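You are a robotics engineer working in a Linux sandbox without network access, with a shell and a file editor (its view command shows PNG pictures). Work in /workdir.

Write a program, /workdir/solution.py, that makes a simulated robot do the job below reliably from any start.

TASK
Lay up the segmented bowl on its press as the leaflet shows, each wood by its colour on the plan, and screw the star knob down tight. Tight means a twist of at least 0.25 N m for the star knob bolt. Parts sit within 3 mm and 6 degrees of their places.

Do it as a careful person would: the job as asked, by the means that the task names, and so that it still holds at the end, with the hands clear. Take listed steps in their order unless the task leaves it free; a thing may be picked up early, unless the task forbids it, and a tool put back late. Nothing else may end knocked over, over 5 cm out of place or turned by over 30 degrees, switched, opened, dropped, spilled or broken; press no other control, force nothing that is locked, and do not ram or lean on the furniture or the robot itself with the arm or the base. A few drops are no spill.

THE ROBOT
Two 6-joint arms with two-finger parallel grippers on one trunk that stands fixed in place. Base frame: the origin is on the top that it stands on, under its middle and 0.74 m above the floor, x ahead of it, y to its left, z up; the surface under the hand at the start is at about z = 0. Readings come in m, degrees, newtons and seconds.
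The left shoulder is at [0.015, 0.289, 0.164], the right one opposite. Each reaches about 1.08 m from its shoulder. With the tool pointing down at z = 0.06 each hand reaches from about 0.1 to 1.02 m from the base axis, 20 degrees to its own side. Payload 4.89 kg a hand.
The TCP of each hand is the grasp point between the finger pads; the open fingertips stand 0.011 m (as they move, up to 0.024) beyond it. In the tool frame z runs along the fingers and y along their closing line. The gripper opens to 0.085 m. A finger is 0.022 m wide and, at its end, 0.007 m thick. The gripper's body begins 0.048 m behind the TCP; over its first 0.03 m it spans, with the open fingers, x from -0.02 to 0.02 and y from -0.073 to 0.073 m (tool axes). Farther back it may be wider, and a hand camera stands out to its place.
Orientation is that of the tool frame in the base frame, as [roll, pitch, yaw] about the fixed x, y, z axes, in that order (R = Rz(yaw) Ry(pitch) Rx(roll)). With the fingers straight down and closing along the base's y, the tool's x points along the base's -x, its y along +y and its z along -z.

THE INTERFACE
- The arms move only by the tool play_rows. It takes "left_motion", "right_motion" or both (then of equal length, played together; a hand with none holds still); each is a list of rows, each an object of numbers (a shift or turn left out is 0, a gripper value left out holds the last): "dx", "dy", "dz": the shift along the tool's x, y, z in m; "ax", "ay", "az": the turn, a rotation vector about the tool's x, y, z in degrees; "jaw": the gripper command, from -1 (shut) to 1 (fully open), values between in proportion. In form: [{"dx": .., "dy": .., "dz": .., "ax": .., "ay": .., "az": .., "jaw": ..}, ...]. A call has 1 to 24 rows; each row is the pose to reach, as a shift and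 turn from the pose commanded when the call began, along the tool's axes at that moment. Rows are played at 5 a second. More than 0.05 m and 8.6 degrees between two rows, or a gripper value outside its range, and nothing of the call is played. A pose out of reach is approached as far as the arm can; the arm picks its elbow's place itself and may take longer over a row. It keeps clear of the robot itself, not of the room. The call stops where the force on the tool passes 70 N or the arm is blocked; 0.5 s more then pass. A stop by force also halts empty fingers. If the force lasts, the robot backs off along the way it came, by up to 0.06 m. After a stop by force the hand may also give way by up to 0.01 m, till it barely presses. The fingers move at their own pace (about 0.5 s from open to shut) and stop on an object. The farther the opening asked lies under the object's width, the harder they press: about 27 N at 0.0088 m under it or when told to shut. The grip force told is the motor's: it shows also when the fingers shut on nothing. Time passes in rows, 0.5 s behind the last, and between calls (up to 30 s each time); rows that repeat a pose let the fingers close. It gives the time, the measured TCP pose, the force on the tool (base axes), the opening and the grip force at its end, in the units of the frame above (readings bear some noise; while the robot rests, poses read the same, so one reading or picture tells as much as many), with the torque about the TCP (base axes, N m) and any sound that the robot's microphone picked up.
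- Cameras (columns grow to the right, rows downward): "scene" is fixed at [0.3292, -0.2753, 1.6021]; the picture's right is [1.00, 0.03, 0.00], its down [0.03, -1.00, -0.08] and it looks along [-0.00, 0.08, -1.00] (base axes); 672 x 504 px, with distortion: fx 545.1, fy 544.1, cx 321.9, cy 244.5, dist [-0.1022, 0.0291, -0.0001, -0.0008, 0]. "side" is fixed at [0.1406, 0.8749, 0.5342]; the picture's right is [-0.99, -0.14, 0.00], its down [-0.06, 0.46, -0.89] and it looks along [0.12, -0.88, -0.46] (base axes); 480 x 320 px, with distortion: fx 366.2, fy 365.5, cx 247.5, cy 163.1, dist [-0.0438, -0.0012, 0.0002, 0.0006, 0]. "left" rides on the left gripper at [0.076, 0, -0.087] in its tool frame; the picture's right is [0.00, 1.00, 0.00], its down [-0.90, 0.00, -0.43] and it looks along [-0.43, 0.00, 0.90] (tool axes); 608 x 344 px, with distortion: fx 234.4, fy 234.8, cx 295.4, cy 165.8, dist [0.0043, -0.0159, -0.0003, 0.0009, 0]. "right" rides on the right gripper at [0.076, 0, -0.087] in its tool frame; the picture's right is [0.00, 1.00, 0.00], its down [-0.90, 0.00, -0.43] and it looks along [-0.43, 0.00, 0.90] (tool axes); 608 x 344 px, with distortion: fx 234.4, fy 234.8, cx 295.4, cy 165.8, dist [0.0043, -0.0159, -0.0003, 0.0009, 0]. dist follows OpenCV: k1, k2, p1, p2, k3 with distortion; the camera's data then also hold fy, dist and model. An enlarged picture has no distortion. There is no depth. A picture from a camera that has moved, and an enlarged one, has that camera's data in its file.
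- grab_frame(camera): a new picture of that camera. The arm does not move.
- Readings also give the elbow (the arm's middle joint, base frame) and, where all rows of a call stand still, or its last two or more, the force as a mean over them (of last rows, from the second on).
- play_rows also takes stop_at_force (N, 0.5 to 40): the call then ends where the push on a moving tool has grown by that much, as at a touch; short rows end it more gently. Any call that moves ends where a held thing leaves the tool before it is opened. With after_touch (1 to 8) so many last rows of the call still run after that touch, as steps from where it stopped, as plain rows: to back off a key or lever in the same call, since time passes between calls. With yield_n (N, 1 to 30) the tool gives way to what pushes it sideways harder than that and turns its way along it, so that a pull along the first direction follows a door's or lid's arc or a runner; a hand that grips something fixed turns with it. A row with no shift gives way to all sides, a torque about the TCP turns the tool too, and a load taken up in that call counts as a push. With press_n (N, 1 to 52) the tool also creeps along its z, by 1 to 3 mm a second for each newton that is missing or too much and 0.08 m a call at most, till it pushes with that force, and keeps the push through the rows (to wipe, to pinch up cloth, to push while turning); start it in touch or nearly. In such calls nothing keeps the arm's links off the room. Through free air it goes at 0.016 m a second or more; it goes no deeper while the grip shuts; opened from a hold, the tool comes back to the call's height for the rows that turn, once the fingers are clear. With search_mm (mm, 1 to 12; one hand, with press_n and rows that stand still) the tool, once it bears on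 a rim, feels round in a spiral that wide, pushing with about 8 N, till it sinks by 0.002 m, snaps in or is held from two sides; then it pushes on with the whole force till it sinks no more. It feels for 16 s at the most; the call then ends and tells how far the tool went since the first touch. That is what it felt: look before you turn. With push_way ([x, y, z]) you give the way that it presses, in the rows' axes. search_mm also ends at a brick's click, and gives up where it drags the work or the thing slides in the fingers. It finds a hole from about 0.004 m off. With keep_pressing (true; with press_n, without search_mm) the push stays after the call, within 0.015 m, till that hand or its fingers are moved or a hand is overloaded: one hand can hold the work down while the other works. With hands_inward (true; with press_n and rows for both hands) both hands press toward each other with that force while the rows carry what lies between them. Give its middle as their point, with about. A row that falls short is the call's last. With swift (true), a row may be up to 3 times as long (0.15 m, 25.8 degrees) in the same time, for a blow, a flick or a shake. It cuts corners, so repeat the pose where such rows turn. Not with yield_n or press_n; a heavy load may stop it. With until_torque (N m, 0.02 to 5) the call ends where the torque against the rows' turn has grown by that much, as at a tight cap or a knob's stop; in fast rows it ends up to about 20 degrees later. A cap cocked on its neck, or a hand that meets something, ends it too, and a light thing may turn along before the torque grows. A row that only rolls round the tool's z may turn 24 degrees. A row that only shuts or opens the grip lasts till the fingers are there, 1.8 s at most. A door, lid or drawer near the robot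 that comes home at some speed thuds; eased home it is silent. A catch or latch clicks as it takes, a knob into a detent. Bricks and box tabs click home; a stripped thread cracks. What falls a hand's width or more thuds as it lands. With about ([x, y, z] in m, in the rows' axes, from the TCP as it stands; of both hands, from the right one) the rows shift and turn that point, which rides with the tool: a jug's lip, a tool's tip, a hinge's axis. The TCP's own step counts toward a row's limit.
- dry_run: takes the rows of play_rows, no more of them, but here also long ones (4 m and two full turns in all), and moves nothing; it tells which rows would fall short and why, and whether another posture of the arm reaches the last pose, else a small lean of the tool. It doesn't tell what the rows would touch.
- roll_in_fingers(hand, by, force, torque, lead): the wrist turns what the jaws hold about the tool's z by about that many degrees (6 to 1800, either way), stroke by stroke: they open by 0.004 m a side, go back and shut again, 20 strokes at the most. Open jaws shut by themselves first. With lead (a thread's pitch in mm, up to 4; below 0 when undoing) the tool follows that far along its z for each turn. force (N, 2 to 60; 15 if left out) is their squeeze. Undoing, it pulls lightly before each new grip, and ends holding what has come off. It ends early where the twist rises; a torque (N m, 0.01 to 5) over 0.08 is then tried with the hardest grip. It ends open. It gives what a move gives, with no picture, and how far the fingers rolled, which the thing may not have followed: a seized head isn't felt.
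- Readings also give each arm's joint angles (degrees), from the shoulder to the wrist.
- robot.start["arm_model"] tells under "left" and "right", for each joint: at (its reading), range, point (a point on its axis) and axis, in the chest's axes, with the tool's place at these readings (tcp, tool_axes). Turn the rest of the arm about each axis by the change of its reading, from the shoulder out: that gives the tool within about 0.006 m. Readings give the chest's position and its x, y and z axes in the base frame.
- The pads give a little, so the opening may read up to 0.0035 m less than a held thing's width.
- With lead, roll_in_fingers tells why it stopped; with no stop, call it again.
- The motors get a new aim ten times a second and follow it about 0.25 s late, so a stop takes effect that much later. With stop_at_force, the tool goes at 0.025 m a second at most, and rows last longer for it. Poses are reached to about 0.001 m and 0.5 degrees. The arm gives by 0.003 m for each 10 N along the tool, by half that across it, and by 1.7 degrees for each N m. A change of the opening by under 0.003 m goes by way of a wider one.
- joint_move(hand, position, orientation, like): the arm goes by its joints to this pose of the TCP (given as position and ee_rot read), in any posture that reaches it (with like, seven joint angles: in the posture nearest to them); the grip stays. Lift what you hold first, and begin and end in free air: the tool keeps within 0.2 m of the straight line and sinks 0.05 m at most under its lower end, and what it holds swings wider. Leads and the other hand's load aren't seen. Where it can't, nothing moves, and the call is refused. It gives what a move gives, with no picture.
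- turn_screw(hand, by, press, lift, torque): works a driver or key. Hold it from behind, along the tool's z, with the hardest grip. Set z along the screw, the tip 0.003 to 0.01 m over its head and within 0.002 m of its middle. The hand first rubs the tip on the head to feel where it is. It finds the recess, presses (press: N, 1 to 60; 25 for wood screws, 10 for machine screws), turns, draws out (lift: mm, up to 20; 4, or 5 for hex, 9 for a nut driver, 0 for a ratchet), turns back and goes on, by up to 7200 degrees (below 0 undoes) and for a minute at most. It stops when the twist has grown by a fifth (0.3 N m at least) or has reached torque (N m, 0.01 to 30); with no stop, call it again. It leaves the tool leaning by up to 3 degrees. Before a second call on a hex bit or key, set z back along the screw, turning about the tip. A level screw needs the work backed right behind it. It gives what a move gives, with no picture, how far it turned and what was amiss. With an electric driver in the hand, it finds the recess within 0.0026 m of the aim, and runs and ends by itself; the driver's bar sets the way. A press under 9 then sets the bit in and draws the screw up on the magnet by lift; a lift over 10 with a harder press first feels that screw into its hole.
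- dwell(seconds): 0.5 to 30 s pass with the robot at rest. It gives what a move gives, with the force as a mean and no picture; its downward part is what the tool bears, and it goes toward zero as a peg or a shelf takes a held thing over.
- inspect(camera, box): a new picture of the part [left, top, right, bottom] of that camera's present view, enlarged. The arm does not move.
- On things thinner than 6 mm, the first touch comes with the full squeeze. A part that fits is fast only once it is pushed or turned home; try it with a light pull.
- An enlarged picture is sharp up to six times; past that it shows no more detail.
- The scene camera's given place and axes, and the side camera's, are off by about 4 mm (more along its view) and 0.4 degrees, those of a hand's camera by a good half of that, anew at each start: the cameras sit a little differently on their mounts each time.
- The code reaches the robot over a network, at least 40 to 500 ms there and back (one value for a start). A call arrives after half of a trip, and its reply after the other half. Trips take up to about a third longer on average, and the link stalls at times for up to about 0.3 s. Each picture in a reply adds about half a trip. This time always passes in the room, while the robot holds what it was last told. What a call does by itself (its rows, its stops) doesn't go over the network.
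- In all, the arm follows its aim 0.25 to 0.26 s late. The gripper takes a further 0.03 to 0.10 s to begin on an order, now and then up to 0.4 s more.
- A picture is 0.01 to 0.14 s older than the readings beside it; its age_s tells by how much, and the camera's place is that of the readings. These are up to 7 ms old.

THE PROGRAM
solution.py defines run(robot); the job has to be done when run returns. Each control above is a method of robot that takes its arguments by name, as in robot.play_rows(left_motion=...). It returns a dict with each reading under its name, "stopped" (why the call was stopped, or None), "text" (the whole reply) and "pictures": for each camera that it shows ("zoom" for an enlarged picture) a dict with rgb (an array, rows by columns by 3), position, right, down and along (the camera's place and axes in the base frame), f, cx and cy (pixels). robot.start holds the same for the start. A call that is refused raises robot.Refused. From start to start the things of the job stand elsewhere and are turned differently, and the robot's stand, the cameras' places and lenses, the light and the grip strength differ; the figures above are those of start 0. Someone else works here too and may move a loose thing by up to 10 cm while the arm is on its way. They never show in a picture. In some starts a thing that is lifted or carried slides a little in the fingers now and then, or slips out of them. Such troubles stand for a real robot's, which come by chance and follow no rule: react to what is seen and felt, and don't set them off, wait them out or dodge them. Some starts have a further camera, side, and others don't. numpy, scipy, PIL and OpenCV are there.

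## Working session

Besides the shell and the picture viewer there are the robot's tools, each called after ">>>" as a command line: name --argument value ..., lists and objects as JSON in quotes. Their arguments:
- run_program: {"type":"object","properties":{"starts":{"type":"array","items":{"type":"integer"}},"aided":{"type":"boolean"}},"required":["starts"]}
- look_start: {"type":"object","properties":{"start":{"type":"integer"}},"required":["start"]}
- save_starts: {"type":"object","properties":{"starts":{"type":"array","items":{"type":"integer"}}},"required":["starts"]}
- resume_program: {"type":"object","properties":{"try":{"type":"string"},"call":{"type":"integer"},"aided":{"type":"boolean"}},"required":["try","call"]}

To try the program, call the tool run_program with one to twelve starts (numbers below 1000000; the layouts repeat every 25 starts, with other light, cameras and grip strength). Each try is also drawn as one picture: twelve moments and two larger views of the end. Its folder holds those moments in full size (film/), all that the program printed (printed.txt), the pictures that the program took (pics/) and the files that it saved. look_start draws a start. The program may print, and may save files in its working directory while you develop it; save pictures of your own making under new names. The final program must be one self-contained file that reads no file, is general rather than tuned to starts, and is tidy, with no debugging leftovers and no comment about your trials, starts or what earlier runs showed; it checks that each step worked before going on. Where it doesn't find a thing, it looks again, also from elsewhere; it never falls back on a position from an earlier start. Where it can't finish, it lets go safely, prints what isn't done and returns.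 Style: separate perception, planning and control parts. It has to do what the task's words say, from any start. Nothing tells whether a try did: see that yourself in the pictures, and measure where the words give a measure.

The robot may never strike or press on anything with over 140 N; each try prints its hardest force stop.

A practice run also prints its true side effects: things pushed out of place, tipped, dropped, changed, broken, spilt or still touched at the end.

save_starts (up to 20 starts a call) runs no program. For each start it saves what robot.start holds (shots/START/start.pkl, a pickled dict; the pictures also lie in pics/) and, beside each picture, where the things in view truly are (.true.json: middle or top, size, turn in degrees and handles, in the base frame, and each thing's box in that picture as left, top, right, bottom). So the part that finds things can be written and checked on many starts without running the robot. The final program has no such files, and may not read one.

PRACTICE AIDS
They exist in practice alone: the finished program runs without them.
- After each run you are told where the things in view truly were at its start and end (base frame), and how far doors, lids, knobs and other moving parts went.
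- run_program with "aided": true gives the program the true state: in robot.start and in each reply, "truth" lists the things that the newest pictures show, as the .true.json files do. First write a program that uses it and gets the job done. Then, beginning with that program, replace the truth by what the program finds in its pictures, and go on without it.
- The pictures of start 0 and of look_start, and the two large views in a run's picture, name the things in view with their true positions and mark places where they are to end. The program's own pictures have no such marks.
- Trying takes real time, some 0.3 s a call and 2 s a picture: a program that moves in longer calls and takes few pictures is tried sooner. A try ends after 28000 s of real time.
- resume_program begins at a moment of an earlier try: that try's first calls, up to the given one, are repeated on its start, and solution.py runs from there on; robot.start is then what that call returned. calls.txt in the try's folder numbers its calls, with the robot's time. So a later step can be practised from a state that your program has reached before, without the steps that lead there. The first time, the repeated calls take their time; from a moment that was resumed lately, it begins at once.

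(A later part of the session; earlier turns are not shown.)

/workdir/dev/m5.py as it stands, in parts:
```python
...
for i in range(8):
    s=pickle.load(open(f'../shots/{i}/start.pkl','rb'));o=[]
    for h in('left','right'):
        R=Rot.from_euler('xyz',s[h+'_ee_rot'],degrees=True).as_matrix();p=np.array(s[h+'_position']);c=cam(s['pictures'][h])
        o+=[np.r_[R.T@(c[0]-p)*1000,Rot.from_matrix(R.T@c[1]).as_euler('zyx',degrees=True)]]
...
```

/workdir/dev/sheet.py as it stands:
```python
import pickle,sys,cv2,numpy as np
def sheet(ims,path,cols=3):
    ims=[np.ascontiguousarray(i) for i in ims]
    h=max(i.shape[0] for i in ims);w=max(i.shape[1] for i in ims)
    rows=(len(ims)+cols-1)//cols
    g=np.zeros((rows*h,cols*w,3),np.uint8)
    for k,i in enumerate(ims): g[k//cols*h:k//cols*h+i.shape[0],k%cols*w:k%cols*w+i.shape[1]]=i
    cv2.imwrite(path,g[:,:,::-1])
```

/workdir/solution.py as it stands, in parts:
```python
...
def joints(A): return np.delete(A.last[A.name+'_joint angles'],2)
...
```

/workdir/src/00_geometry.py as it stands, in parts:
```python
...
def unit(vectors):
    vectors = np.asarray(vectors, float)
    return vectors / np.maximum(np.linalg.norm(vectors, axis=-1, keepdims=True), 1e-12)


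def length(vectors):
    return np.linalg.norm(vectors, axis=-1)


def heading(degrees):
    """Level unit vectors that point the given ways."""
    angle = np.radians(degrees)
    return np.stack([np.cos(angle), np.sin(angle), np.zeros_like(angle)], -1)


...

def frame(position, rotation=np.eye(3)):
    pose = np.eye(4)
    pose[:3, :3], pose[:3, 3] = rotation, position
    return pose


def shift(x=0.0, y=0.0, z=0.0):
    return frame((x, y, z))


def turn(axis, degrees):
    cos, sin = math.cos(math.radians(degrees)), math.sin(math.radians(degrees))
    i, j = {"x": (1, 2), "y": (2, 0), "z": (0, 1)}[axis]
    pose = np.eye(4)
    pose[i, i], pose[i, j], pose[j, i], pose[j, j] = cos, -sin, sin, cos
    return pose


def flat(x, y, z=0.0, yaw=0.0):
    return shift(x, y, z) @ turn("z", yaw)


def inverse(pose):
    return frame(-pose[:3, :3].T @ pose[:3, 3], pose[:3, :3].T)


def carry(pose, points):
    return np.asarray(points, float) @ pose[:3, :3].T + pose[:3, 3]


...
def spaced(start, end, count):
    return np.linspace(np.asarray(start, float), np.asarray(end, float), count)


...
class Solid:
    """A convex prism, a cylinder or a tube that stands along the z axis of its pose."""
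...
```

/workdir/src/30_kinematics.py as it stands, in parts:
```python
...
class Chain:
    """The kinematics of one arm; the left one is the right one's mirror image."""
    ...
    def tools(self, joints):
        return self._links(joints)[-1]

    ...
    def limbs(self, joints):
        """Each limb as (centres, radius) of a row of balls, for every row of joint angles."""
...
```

View /workdir/dev/a.png

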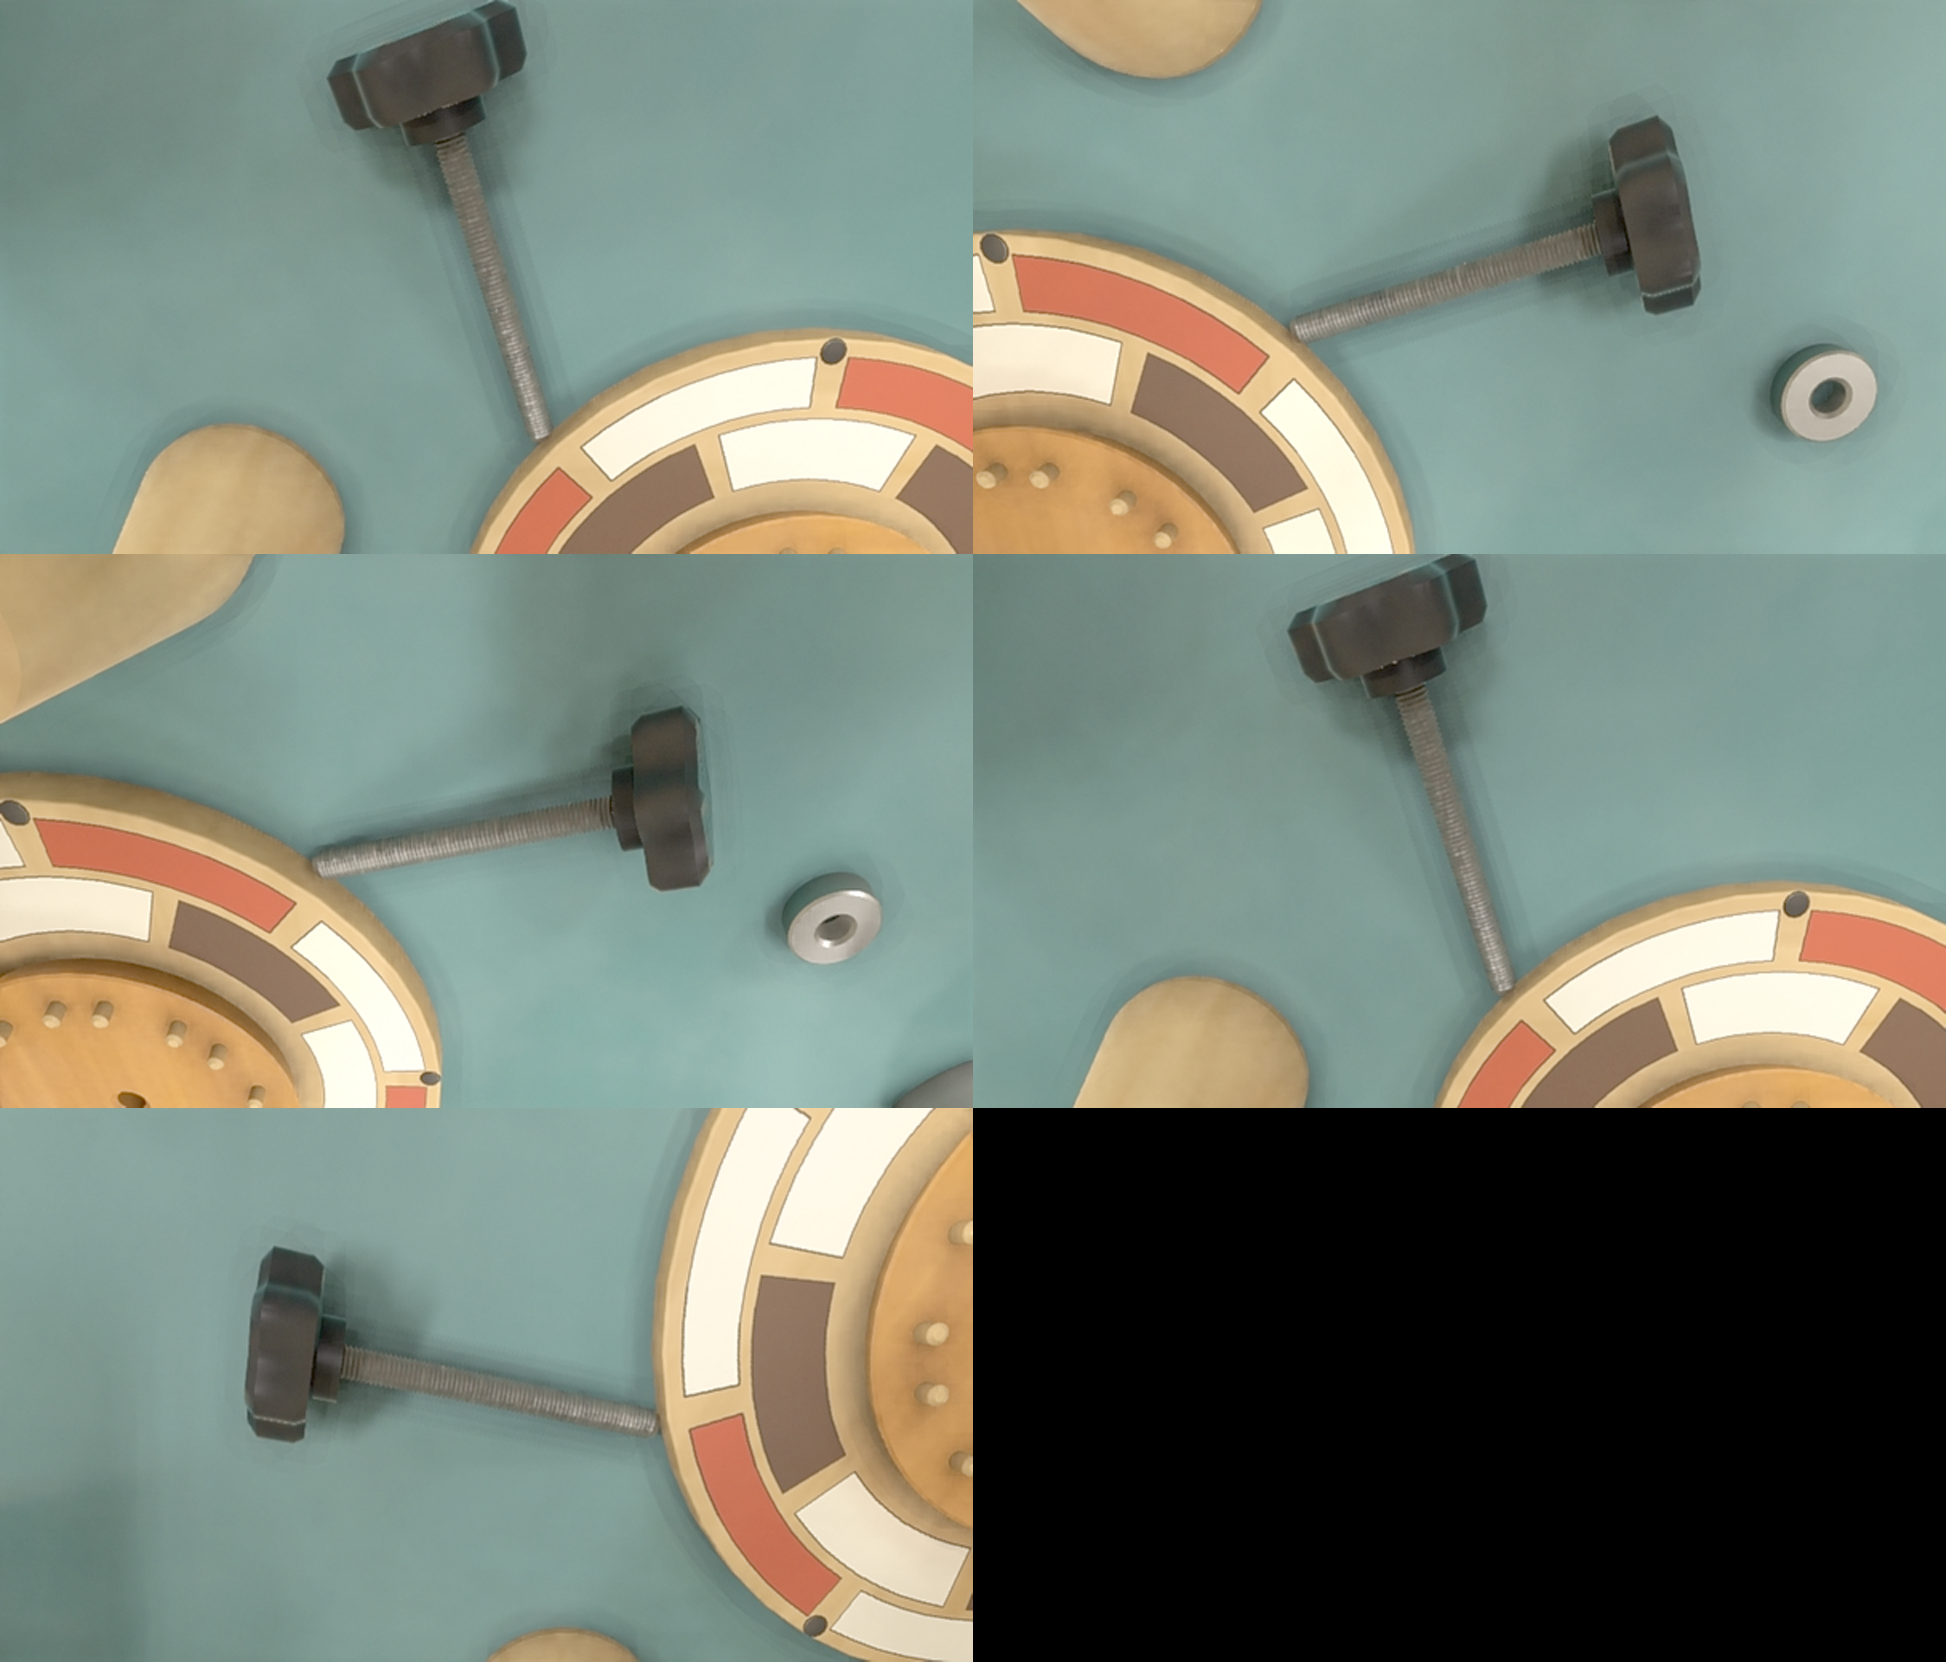

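```bash
cd /workdir/src; cat > 10_models.py <<'EOF'


# ======================================================================================
# Models: the parts, the fixtures and the hand
# ======================================================================================

PLAN_HEIGHT, DISC_HEIGHT, PRESS_RADIUS = 18.0, 30.0, 126.0
INNER_FIELDS, OUTER_FIELDS = (77.0, 99.0), (102.0, 119.5)
SEGMENT_HEIGHT, DOWEL_HEIGHT, DOWEL_RADIUS = 22.0, 9.0, 3.0
SHORT_RADIUS, LONG_RADIUS = 58.0, 70.0
RING_HEIGHT, RING_BORE, RING_RADIUS, RING_HOLES = 12.0, 63.0, 93.0, 78.0
SPIGOT_HEIGHT, PLATE_TOP, RECESS_FLOOR, BOSS_TOP = 5.0, 15.0, 31.0, 35.0
WASHER_HEIGHT = 12.0
SHAFT_LENGTH, COLLAR_HEIGHT, KNOB_TOP, KNOB_RADIUS, THREAD_PITCH = 104.0, 8.0, 26.0, 26.0, 1.5
FULL_OPENING = 85.0


def circle(centre, radius, count, start=0.0, end=360.0):
    """Points of a level circle, each with its tangent."""
    angles = start + (np.arange(count) + 0.5) / count * (end - start)
    return np.c_[np.asarray(centre, float) + radius * heading(angles), heading(angles + 90)]


def line(start, end, spacing=3.0):
    """Points of a straight edge, each with its tangent."""
    start, end = np.asarray(start, float), np.asarray(end, float)
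    count = max(2, round(length(end - start) / spacing))
    points = spaced(start, end, count + 2)[1:-1]
    return np.c_[points, np.tile(unit(end - start), (count, 1))]


def fingertip(opening):
    """How far the fingertips stand beyond the TCP."""
    return np.interp(opening, [0, 28, 45, 60, 85], [24.0, 23.7, 21.9, 19.0, 10.6])


@dataclass(eq=False)
class Grip:
    """A way to hold a part. An exact grip lines the part up well enough to fit it."""
    tool: np.ndarray
    width: float
    cost: float
    exact: bool


def grips_round(axes, width, depths, cost=0.0, exact=lambda angle: False, angles=range(0, 360, 15)):
    """Grips that close along the y axis of axes and come from all round it, at angle 0 from +z."""
    return [Grip(axes @ turn("y", angle) @ DOWN @ turn("z", flip) @ shift(z=depth - fingertip(width)),
                 width, cost + 0.3 * rank, exact(angle))
            for angle in angles for flip in (0, 180) for rank, depth in enumerate(depths)]


@dataclass(eq=False)
class Shape:
    """What is known of a kind of thing, in its own frame.

    edges holds points with tangents; rods holds (x, y, bottom, top, radius) of upright round
    pieces, whose outline depends on the view; rests are the poses in which it lies on the table.
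    """
    name: str
    colour: str
    solids: list
    edges: np.ndarray = field(default_factory=lambda: np.zeros((0, 6)))
    rods: list = field(default_factory=list)
    grips: list = field(default_factory=list)
    rests: list = field(default_factory=lambda: [np.eye(4)])
    round: bool = False

    def __post_init__(self):
        self.corners = np.vstack([solid.corners for solid in self.solids])
        self.centre = (self.corners.min(0) + self.corners.max(0)) / 2
        self.reach = length(self.corners - self.centre).max()
        axes = [spaced((x, y, bottom), (x, y, top), 12) for x, y, bottom, top, _ in self.rods]
        self.skin = np.vstack([self.corners, self.edges[::2, :3], *axes])


@dataclass(eq=False)
class Thing:
    shape: Shape
    pose: np.ndarray
    seated: bool = False

    @property
    def centre(self):
        return carry(self.pose, self.shape.centre)

    def distance(self, points):
        local = carry(inverse(self.pose), points)
        return np.min([solid.distance(local) for solid in self.shape.solids], 0)


def segment_shape(name, colour, outer, inner, width, hole, dowels):
    top, half = SEGMENT_HEIGHT, width / 2
    outline = [(-inner / 2, -half), (inner / 2, -half), (outer / 2, half), (-outer / 2, half)]
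    solids = [Solid(0, top, outline=outline)]
    solids += [Solid(top, top + DOWEL_HEIGHT, DOWEL_RADIUS, pose=shift(x, y)) for x, y in dowels]
    edges = []
    for first, second in zip(outline, outline[1:] + outline[:1]):
        edges += [line((*first, z), (*second, z)) for z in (0, top)] + [line((*first, 0), (*first, top))]
    edges += [circle((side * hole[0], hole[1], z), hole[2], 14) for side in (-1, 1) for z in (0, top)]
    rods = [(x, y, top + 1, top + DOWEL_HEIGHT - 2, DOWEL_RADIUS) for x, y in dowels]
    grips = grips_round(shift(z=top / 2), width, (6, 2, -2), exact=lambda angle: angle == 0)
    grips += grips_round(flat(0, half - 5, top / 2, 90), outer, (6, 2), cost=2.0)
    return Shape(name, colour, solids, np.vstack(edges), rods, grips)


def round_grips(width, tip_height, radius=0.0):
    """Grips from above on a round part, through its middle or on its band at a radius."""
    return [grip for yaw in range(0, 360 if radius else 180, 15)
            for grip in grips_round(turn("z", yaw) @ shift(0, radius, tip_height), width, (0,), angles=(0,),
                                    exact=lambda angle: True)]


def ring_shape():
    holes = RING_HOLES * heading(np.arange(0, 360, 90)) + RING_HEIGHT * UP
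    edges = [circle((0, 0, RING_HEIGHT), RING_BORE + 1.5, 60), circle((0, 0, RING_HEIGHT - 1), RING_RADIUS, 90)]
    edges += [circle(hole, 3.55, 20) for hole in holes]
    grips = round_grips(RING_RADIUS - RING_BORE, 2.5, (RING_RADIUS + RING_BORE) / 2)
    return Shape("rim ring", "brown", [Solid(0, RING_HEIGHT, RING_RADIUS, RING_BORE)], np.vstack(edges), grips=grips)


def plate_shape():
    solids = [Solid(SPIGOT_HEIGHT, PLATE_TOP, 85), Solid(PLATE_TOP, BOSS_TOP, 25, 16), Solid(0, RECESS_FLOOR, 25, 5.7),
              Solid(0, SPIGOT_HEIGHT, 62)]
    edges = [circle((0, 0, PLATE_TOP - 0.5), 85, 90), circle((0, 0, BOSS_TOP - 0.5), 24.7, 40),
             circle((0, 0, BOSS_TOP - 0.5), 16.5, 40), circle((0, 0, RECESS_FLOOR - 1), 5.9, 20)]
    return Shape("pressure plate", "tan", solids, np.vstack(edges), grips=round_grips(50, PLATE_TOP + 3), round=True)


def washer_shape():
    edges = [circle((0, 0, WASHER_HEIGHT - 0.5), 14.7, 48), circle((0, 0, WASHER_HEIGHT), 7.3, 24)]
    grips = round_grips(30, BOSS_TOP - RECESS_FLOOR + 1)
    for yaw in range(0, 180, 30):
        grips += grips_round(flat(0, 0, WASHER_HEIGHT / 2, yaw), 30, (2, -2), 2.0, angles=(-45, -30, -15, 15, 30, 45))
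    return Shape("washer", "steel", [Solid(0, WASHER_HEIGHT, 15, 5.7)], np.vstack(edges), grips=grips, round=True)


def bolt_shape():
    solids = [Solid(-SHAFT_LENGTH, 0, 5), Solid(0, COLLAR_HEIGHT, 11.5), Solid(COLLAR_HEIGHT, KNOB_TOP, KNOB_RADIUS - 1)]
    edges = [circle((0, 0, -SHAFT_LENGTH), 4, 16), circle((0, 0, 0), 11.5, 24)]
    edges += [circle((0, 0, z), 21.5, 36) for z in (COLLAR_HEIGHT, KNOB_TOP)]
    rods = [(0, 0, -SHAFT_LENGTH + 2, -2, 4.8), (0, 0, 1, COLLAR_HEIGHT - 1, 11.5)]
    grips = grips_round(shift(z=(COLLAR_HEIGHT + KNOB_TOP) / 2), 50, (12, 7),
                        exact=lambda angle: min(angle, 360 - angle) <= 75)
    lying = shift(z=20.5) @ turn("y", 81)
    return Shape("star knob bolt", "black", solids, np.vstack(edges), rods, grips, [lying], round=True)


def leaflet_shape():
    """A sloping sheet on a stand; its frame lies in the middle of its lower edge."""
    slope = turn("y", 29)
    return Shape("leaflet", "paper", [box((0, 6), (-212, 212), (0, 306), slope), box((60, 190), (-212, 212), (0, 100))])


SHORT_DOWELS = [(-12.68, 5.75), (12.68, 5.75)]
SHORT_CREAM = segment_shape("short cream segment", "cream", 58.85, 35.5, 28, (8.45, -4.67, 3.35), SHORT_DOWELS)
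SHORT_BROWN = segment_shape("short brown segment", "brown", 58.85, 35.5, 28, (8.45, -4.67, 3.35), SHORT_DOWELS)
LONG_RED = segment_shape("long red segment", "red", 69.3, 44.5, 30, (12.68, -6.25, 3.5), [(0, 8)])
LONG_CREAM = segment_shape("long cream segment", "cream", 69.3, 44.5, 30, (12.68, -6.25, 3.5), [])
SEGMENTS = (SHORT_CREAM, SHORT_BROWN, LONG_RED, LONG_CREAM)
RING, PLATE, WASHER, BOLT, LEAFLET = ring_shape(), plate_shape(), washer_shape(), bolt_shape(), leaflet_shape()
PRESS = Shape("press", "tan", [Solid(0, PLAN_HEIGHT, PRESS_RADIUS), Solid(PLAN_HEIGHT, DISC_HEIGHT, 68),
                               Solid(DISC_HEIGHT, DISC_HEIGHT + DOWEL_HEIGHT, 57, 51)], round=True)
VASE = Shape("vase", "tan", [Solid(0, 40, 39), Solid(40, 75, 31), Solid(75, 112, 21)], round=True)
POST = Shape("camera post", "black", [Solid(0, 32, 52), Solid(0, 120, 28), box((-30, 74), (-27, 27), (82, 113)),
                                      Solid(110, 700, 30, pose=shift(-15))])
WALL = Shape("wall", "paper", [box((0, 200), (-1500, 1500), (0, 1500))])
WALL_X = 850.0

CAMERA_MOUNT = frame((75.8, 0.1, -87.0), (turn("y", -25.5) @ turn("z", 90))[:3, :3])


def hand_balls(opening):
    """The gripper with its camera as rows of (x, y, z, radius) in the tool frame; fingers first."""
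    tip, half = fingertip(opening), opening / 2
    finger = [(x, half + 3.5, tip - 3.5, 3.5) for x in (-7.5, 0, 7.5)]
    finger += [(x, half + 6.5, tip - back, 6.5) for x in (-5, 5) for back in (11, 20, 29)]
    finger += [(x, half + 13, tip - 40, 10) for x in (-5, 5)] + [(x, half + 22, tip - 52, 11) for x in (-9, 9)]
    finger += [(x, half / 2 + 37, tip / 2 - 70, 13) for x in (-6, 6)] + [(0, half / 4 + 42, -80, 19)]
    body = [(0, 0, -100, 40), (0, 0, -130, 40), (83, 0, -97, 23), (55, 0, -112, 20), (-47, 0, -98, 17)]
    return np.array([(x, side * y, z, radius) for side in (-1, 1) for x, y, z, radius in finger] + body)
EOF
cd ../dev; cat > build.py <<'EOF'
import glob,sys
def source(extra=None,upto='99'):
    s=''.join(open(f).read() for f in sorted(glob.glob('/workdir/src/[0-9]*.py')) if f.split('/')[-1][:2]<=upto)
    for e in (extra or []): s+='\n\n'+open(e).read()
    return s
if __name__=='__main__':
    open('/workdir/solution.py','w').write(source(sys.argv[1:]))
EOF
cat > S.py <<'EOF'
import build
open('/workdir/dev/_built.py','w').write(build.source())
from _built import *
import pickle,json,time,glob
from sheet import sheet
np.set_printoptions(suppress=True,precision=2,linewidth=170)
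EOF
cat > g1.py <<'EOF'
from S import *
print(CAMERA_MOUNT)
D=pickle.load(open('../runs/008_start1/data.pkl','rb'))
R=Chain((60,-420,164));L=Chain((60,420,164))
q=np.random.uniform(JOINT_LOW,JOINT_HIGH,(5,6));q[:,1]=abs(q[:,1])*.5;q[:,2]=90
print(q,L.joints(L.tools(q)))
print(L.tools([18.9,10.1,86.4,96.4,90,18.9]))
park=L.limbs([-160,15,85,100,90,0])
base=lambda y:Thing(Shape('b','',[Solid(0,100,75),Solid(100,164,60)]),shift(60,y))
rows=[]
for h,p,Rm,g,t in D:
    T=frame(p*1000,Rm);q=R.joints(T)
    if 'joint' in t or np.isnan(q[0,0]): 
        print('nan',np.isnan(q[0,0]),t[:80]);continue
    hb=hand_balls(g*1000);C=carry(T,hb[:,:3]);r=hb[:,3]
    lm=R.limbs(q)
    for k in('wrist 1','wrist 2','wrist 3'):
        C=np.vstack([C,lm[k][0][0]]);r=np.r_[r,[lm[k][1]]*lm[k][0].shape[1]]
    d={}
    for n,b in(('lbase',base(420)),('rbase',base(-420)),('post',Thing(POST,np.eye(4)))):
        e=b.distance(C)-r;d[n]=(e.min(),e.argmin())
    for k,(c,rr) in park.items():
        e=(length(C[:,None]-c[0][None])-rr).min(1)-r;d['L'+k]=(e.min(),e.argmin())
    for k in('shoulder','upper arm'):
        c,rr=lm[k];e=(length(C[:,None]-c[0][None])-rr).min(1)-r;e[-13:-8]=999;d['R'+k]=(e.min(),e.argmin())
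    k=min(d,key=lambda k:d[k][0])
    rows.append((k,round(d[k][0],1),int(d[k][1]),'ok' if 'every' in t else 'other' if 'other arm' in t else 'body',g))
for k in sorted(set(r[0] for r in rows)):
    print(k,' '.join(f'{r[1]:.0f}{"+" if r[3]=="ok" else r[3][0]}[{r[2]}]' for r in sorted(rows) if r[0]==k))
EOF
python g1.py
```

```text
[[  0.    -0.9   -0.43  75.8 ]
 [  1.     0.     0.     0.1 ]
 [  0.    -0.43   0.9  -87.  ]
 [  0.     0.     0.     1.  ]]
[[  20.58   10.83   90.    -38.72   64.11 -143.1 ]
 [ -57.17   22.62   90.     88.24   79.09   69.11]
 [  15.72   37.8    90.     14.4    40.97   66.77]
 [ 160.32   27.8    90.     83.16  107.6   105.62]
 [-104.89    8.44   90.      7.82   42.05   42.99]] [[  20.58   10.83   90.    -38.72   64.11 -143.1 ]
 [ -57.17   22.62   90.     88.24   79.09   69.11]
 [  15.72   37.8    90.     14.4    40.97   66.77]
 [ 160.32   27.8    90.     83.16  107.6   105.62]
 [-104.89    8.44   90.      7.82   42.05   42.99]]
[[[ -1.     0.    -0.   549.8 ]
  [ -0.     1.     0.   110.67]
  [  0.     0.    -1.   295.86]
  [  0.     0.     0.     1.  ]]]
nan True right hand would fall short: row 2, 3 (row 2: joint 6 at its end (1 is at the sh
nan True right hand would fall short: row 2, 3 (row 2: joint 6 at its end (1 is at the sh
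nan True right hand would fall short: row 2, 3 (row 2: joint 6 at its end (1 is at the sh
nan True right hand would fall short: row 2, 3 (row 2: joint 6 at its end (1 is at the sh
nan True right hand would fall short: row 3 (row 3: the arm would meet the other arm; sho
nan True every row is in reach
nan True right hand would fall short: row 3 (row 3: the arm would meet the other arm; sho
nan True right hand would fall short: row 3 (row 3: the arm would meet the other arm; sho
nan True right hand would fall short: row 3 (row 3: the arm would meet the other arm; sho
nan True every row is in reach
nan True right hand would fall short: row 3 (row 3: the arm would meet the other arm; sho
nan True right hand would fall short: row 3 (row 3: the arm would meet the other arm; sho
nan True right hand would fall short: row 3 (row 3: the arm would meet the robot's body; 
nan True right hand would fall short: row 3 (row 3: the arm would meet the robot's body; 
nan True right hand would fall short: row 3 (row 3: the arm would meet the robot's body; 
nan True right hand would fall short: row 3 (row 3: the arm would meet the robot's body; 
nan True right hand would fall short: row 3 (row 3: the arm would meet the robot's body; 
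nan True right hand would fall short: row 3 (row 3: the arm would meet the robot's body; 
nan True right hand would fall short: row 3 (row 3: the arm would meet the robot's body; 
nan True right hand would fall short: row 3 (row 3: the arm would meet the robot's body; 
nan True right hand would fall short: row 3 (row 3: the arm would meet the robot's body; 
nan True right hand would fall short: row 3 (row 3: the arm would meet the robot's body; 
nan True right hand would fall short: row 3 (row 3: the arm would meet the robot's body; 
nan True right hand would fall short: row 3 (row 3: the arm would meet the robot's body; 
nan False right hand would fall short: row 1, 2, 3 (row 1: joint 6 at its end (1 is at the
nan False right hand would fall short: row 1, 2, 3 (row 1: joint 6 at its end (1 is at the
nan False right hand would fall short: row 1, 2, 3 (row 1: joint 6 at its end (1 is at the
nan False right hand would fall short: row 1, 2, 3 (row 1: joint 6 at its end (1 is at the
nan False right hand would fall short: row 1, 2, 3 (row 1: joint 6 at its end (1 is at the
nan True right hand would fall short: row 3 (row 3: the arm would meet the robot's body; 
nan True right hand would fall short: row 3 (row 3: the arm would meet the robot's body; 
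Lshoulder -22o[34] -5o[34] -3o[34] 4o[34] 5o[34] 9+[34] 10o[34] 14+[34] 14o[36] 19+[36] 23+[36] 32+[36]
Rupper arm 22b[42] 22b[42] 22b[42] 22b[42] 22b[42] 22b[42] 22b[42] 22b[42] 22b[42] 22b[42] 22b[42] 22b[42] 22b[42] 22b[42] 26b[42] 26b[42] 26b[42] 26b[42] 26b[42] 26b[42] 26b[42] 26+[42] 26+[42] 26+[42] 26+[42] 26+[42] 26+[42] 26+[42] 30+[42] 30+[42] 30+[42] 30+[42] 30+[42] 30+[42] 30+[42] 30+[42] 30+[42] 30+[42] 30+[42] 30+[42] 30+[42] 30+[42] 38+[42] 38+[42] 38+[42] 38+[42] 38+[42] 38+[42] 38+[42] 38+[42] 38+[42] 38+[42] 38+[42] 38+[42] 38+[42] 38+[42]
lbase -26o[34] -26o[34] -26o[34] -26o[34] -10o[11] -10o[27] -6o[34] -6o[34] -6o[34] -6o[34] -4o[36] -4o[36] -4o[36] -4o[36] -3o[34] -3o[34] -3o[34] -3o[34] -3o[34] -3o[34] -3o[11] -3o[27] -3o[28] 0o[15] 0o[15] 0o[15] 0o[31] 0o[31] 0o[31] 0o[31] 1o[36] 1o[36] 1o[36] 4o[34] 4o[34] 4o[34] 4o[34] 6o[34] 6o[34] 6o[34] 6o[34] 6o[36] 6o[36] 6o[36] 6o[36] 6o[36] 6o[36] 6o[36] 6o[36] 6+[36] 6+[36] 6+[36] 6o[36] 7b[27] 8+[34] 8o[34] 8o[34] 8o[34] 9o[34] 9o[34] 9o[34] 9o[34] 9b[13] 9b[13] 9b[14] 9o[14] 9b[29] 9b[29] 9b[29] 9o[29] 9b[30] 9b[30] 9o[30] 9o[30] 10b[11] 10b[15] 10o[15] 10b[27] 10o[31] 11+[36] 11+[34] 11+[34] 11+[34] 11+[34] 11o[34] 11o[34] 12b[27] 14b[31] 14b[31] 14+[31] 14+[31] 14+[34] 14o[34] 14b[15] 14o[15] 14o[31] 15b[36] 15o[36] 15o[36] 15o[36] 15o[36] 15o[36] 15o[36] 15o[36] 15+[36] 15+[36] 15+[36] 15+[36] 15o[36] 16b[11] 16+[27] 16b[28] 18+[34] 18+[34] 18b[36] 18b[36] 18+[36] 18+[36] 18+[36] 18+[36] 18+[36] 18+[36] 18b[15] 18b[15] 18b[15] 18b[31] 18b[31] 18b[31] 18+[31] 18+[31] 18+[31] 18+[31] 18o[31] 18+[36] 19b[15] 19+[15] 19+[15] 19b[31] 19b[31] 19b[31] 19+[31] 20b[12] 20b[27] 21+[36] 21+[36] 21+[36] 21+[36] 21+[36] 21+[36] 21+[36] 21+[36] 21b[11] 21b[28] 22+[36] 23b[15] 23b[15] 23+[15] 23b[31] 23b[31] 23b[31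] 23b[31] 24+[15] 24+[31] 24+[31] 24+[31] 25b[11] 25b[27] 26+[11] 26+[28] 28b[15] 28+[15] 28+[15] 28+[15] 28+[31] 28+[31] 28+[31] 28+[31] 28+[31] 28+[31] 28+[31] 28+[31] 29+[15] 29+[31] 29+[31] 29+[31] 30+[36] 33+[15] 38+[15]
post -73b[42] -73b[42] -73b[42] -73b[42] -73b[42] -45b[42] -45b[42] -45b[42] -45b[42] -45b[42] -39b[34] -30b[42] -30b[42] -30b[42] -30b[42] -30b[42] -30b[43] -28b[43] -26b[34] -26b[43] -26b[43] -26b[43] -26+[43] -24b[32] -24+[32] -23+[15] -23b[31] -23b[31] -23+[31] -23+[31] -23+[31] -23b[32] -23b[32] -23+[32] -23b[42] -23b[42] -23b[42] -23b[42] -23b[42] -22b[43] -21+[41] -21+[41] -21+[41] -19+[32] -19+[32] -18b[34] -17b[34] -17+[34] -17+[41] -17+[41] -17+[41] -17+[41] -14+[42] -14+[32] -14+[32] -12+[31] -12+[31] -11+[42] -4+[42] -3+[36]
```

```bash
cd /workdir/dev; cat > g2.py <<'EOF'
from S import *
ims=[]
for i in range(20):
    s=pickle.load(open(f'../shots/{i}/start.pkl','rb'))
    for cam in('scene','side'):
        if cam not in s['pictures'] or (cam=='scene' and i not in(0,2,5,7)): continue
        p=s['pictures'][cam];im=p['rgb'].copy()
        K=np.array([[p['f'],0,p['cx']],[0,p['fy'],p['cy']],[0,0,1]]);R=np.array([p['right'],p['down'],p['along']])
        for x,col in((0,(255,0,0)),(-.1,(255,255,0))):
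          P=np.array([[x,0,z] for z in np.arange(0,1.01,.1)]);d=(P-p['position'])@R.T
          uv=cv2.projectPoints(d,np.zeros(3),np.zeros(3),K,np.array(p['dist']))[0][:,0]
          for u in uv:
            if abs(u).max()<2000: cv2.circle(im,tuple(u.astype(int)),2,col,-1)
        cv2.putText(im,f"{i} {np.round(p['position'],2)}",(5,15),0,.5,(255,0,255),1);ims.append(im)
print(len(ims));sheet(ims[:9],'a.png',3)
EOF
python g2.py
```

```text
24
```

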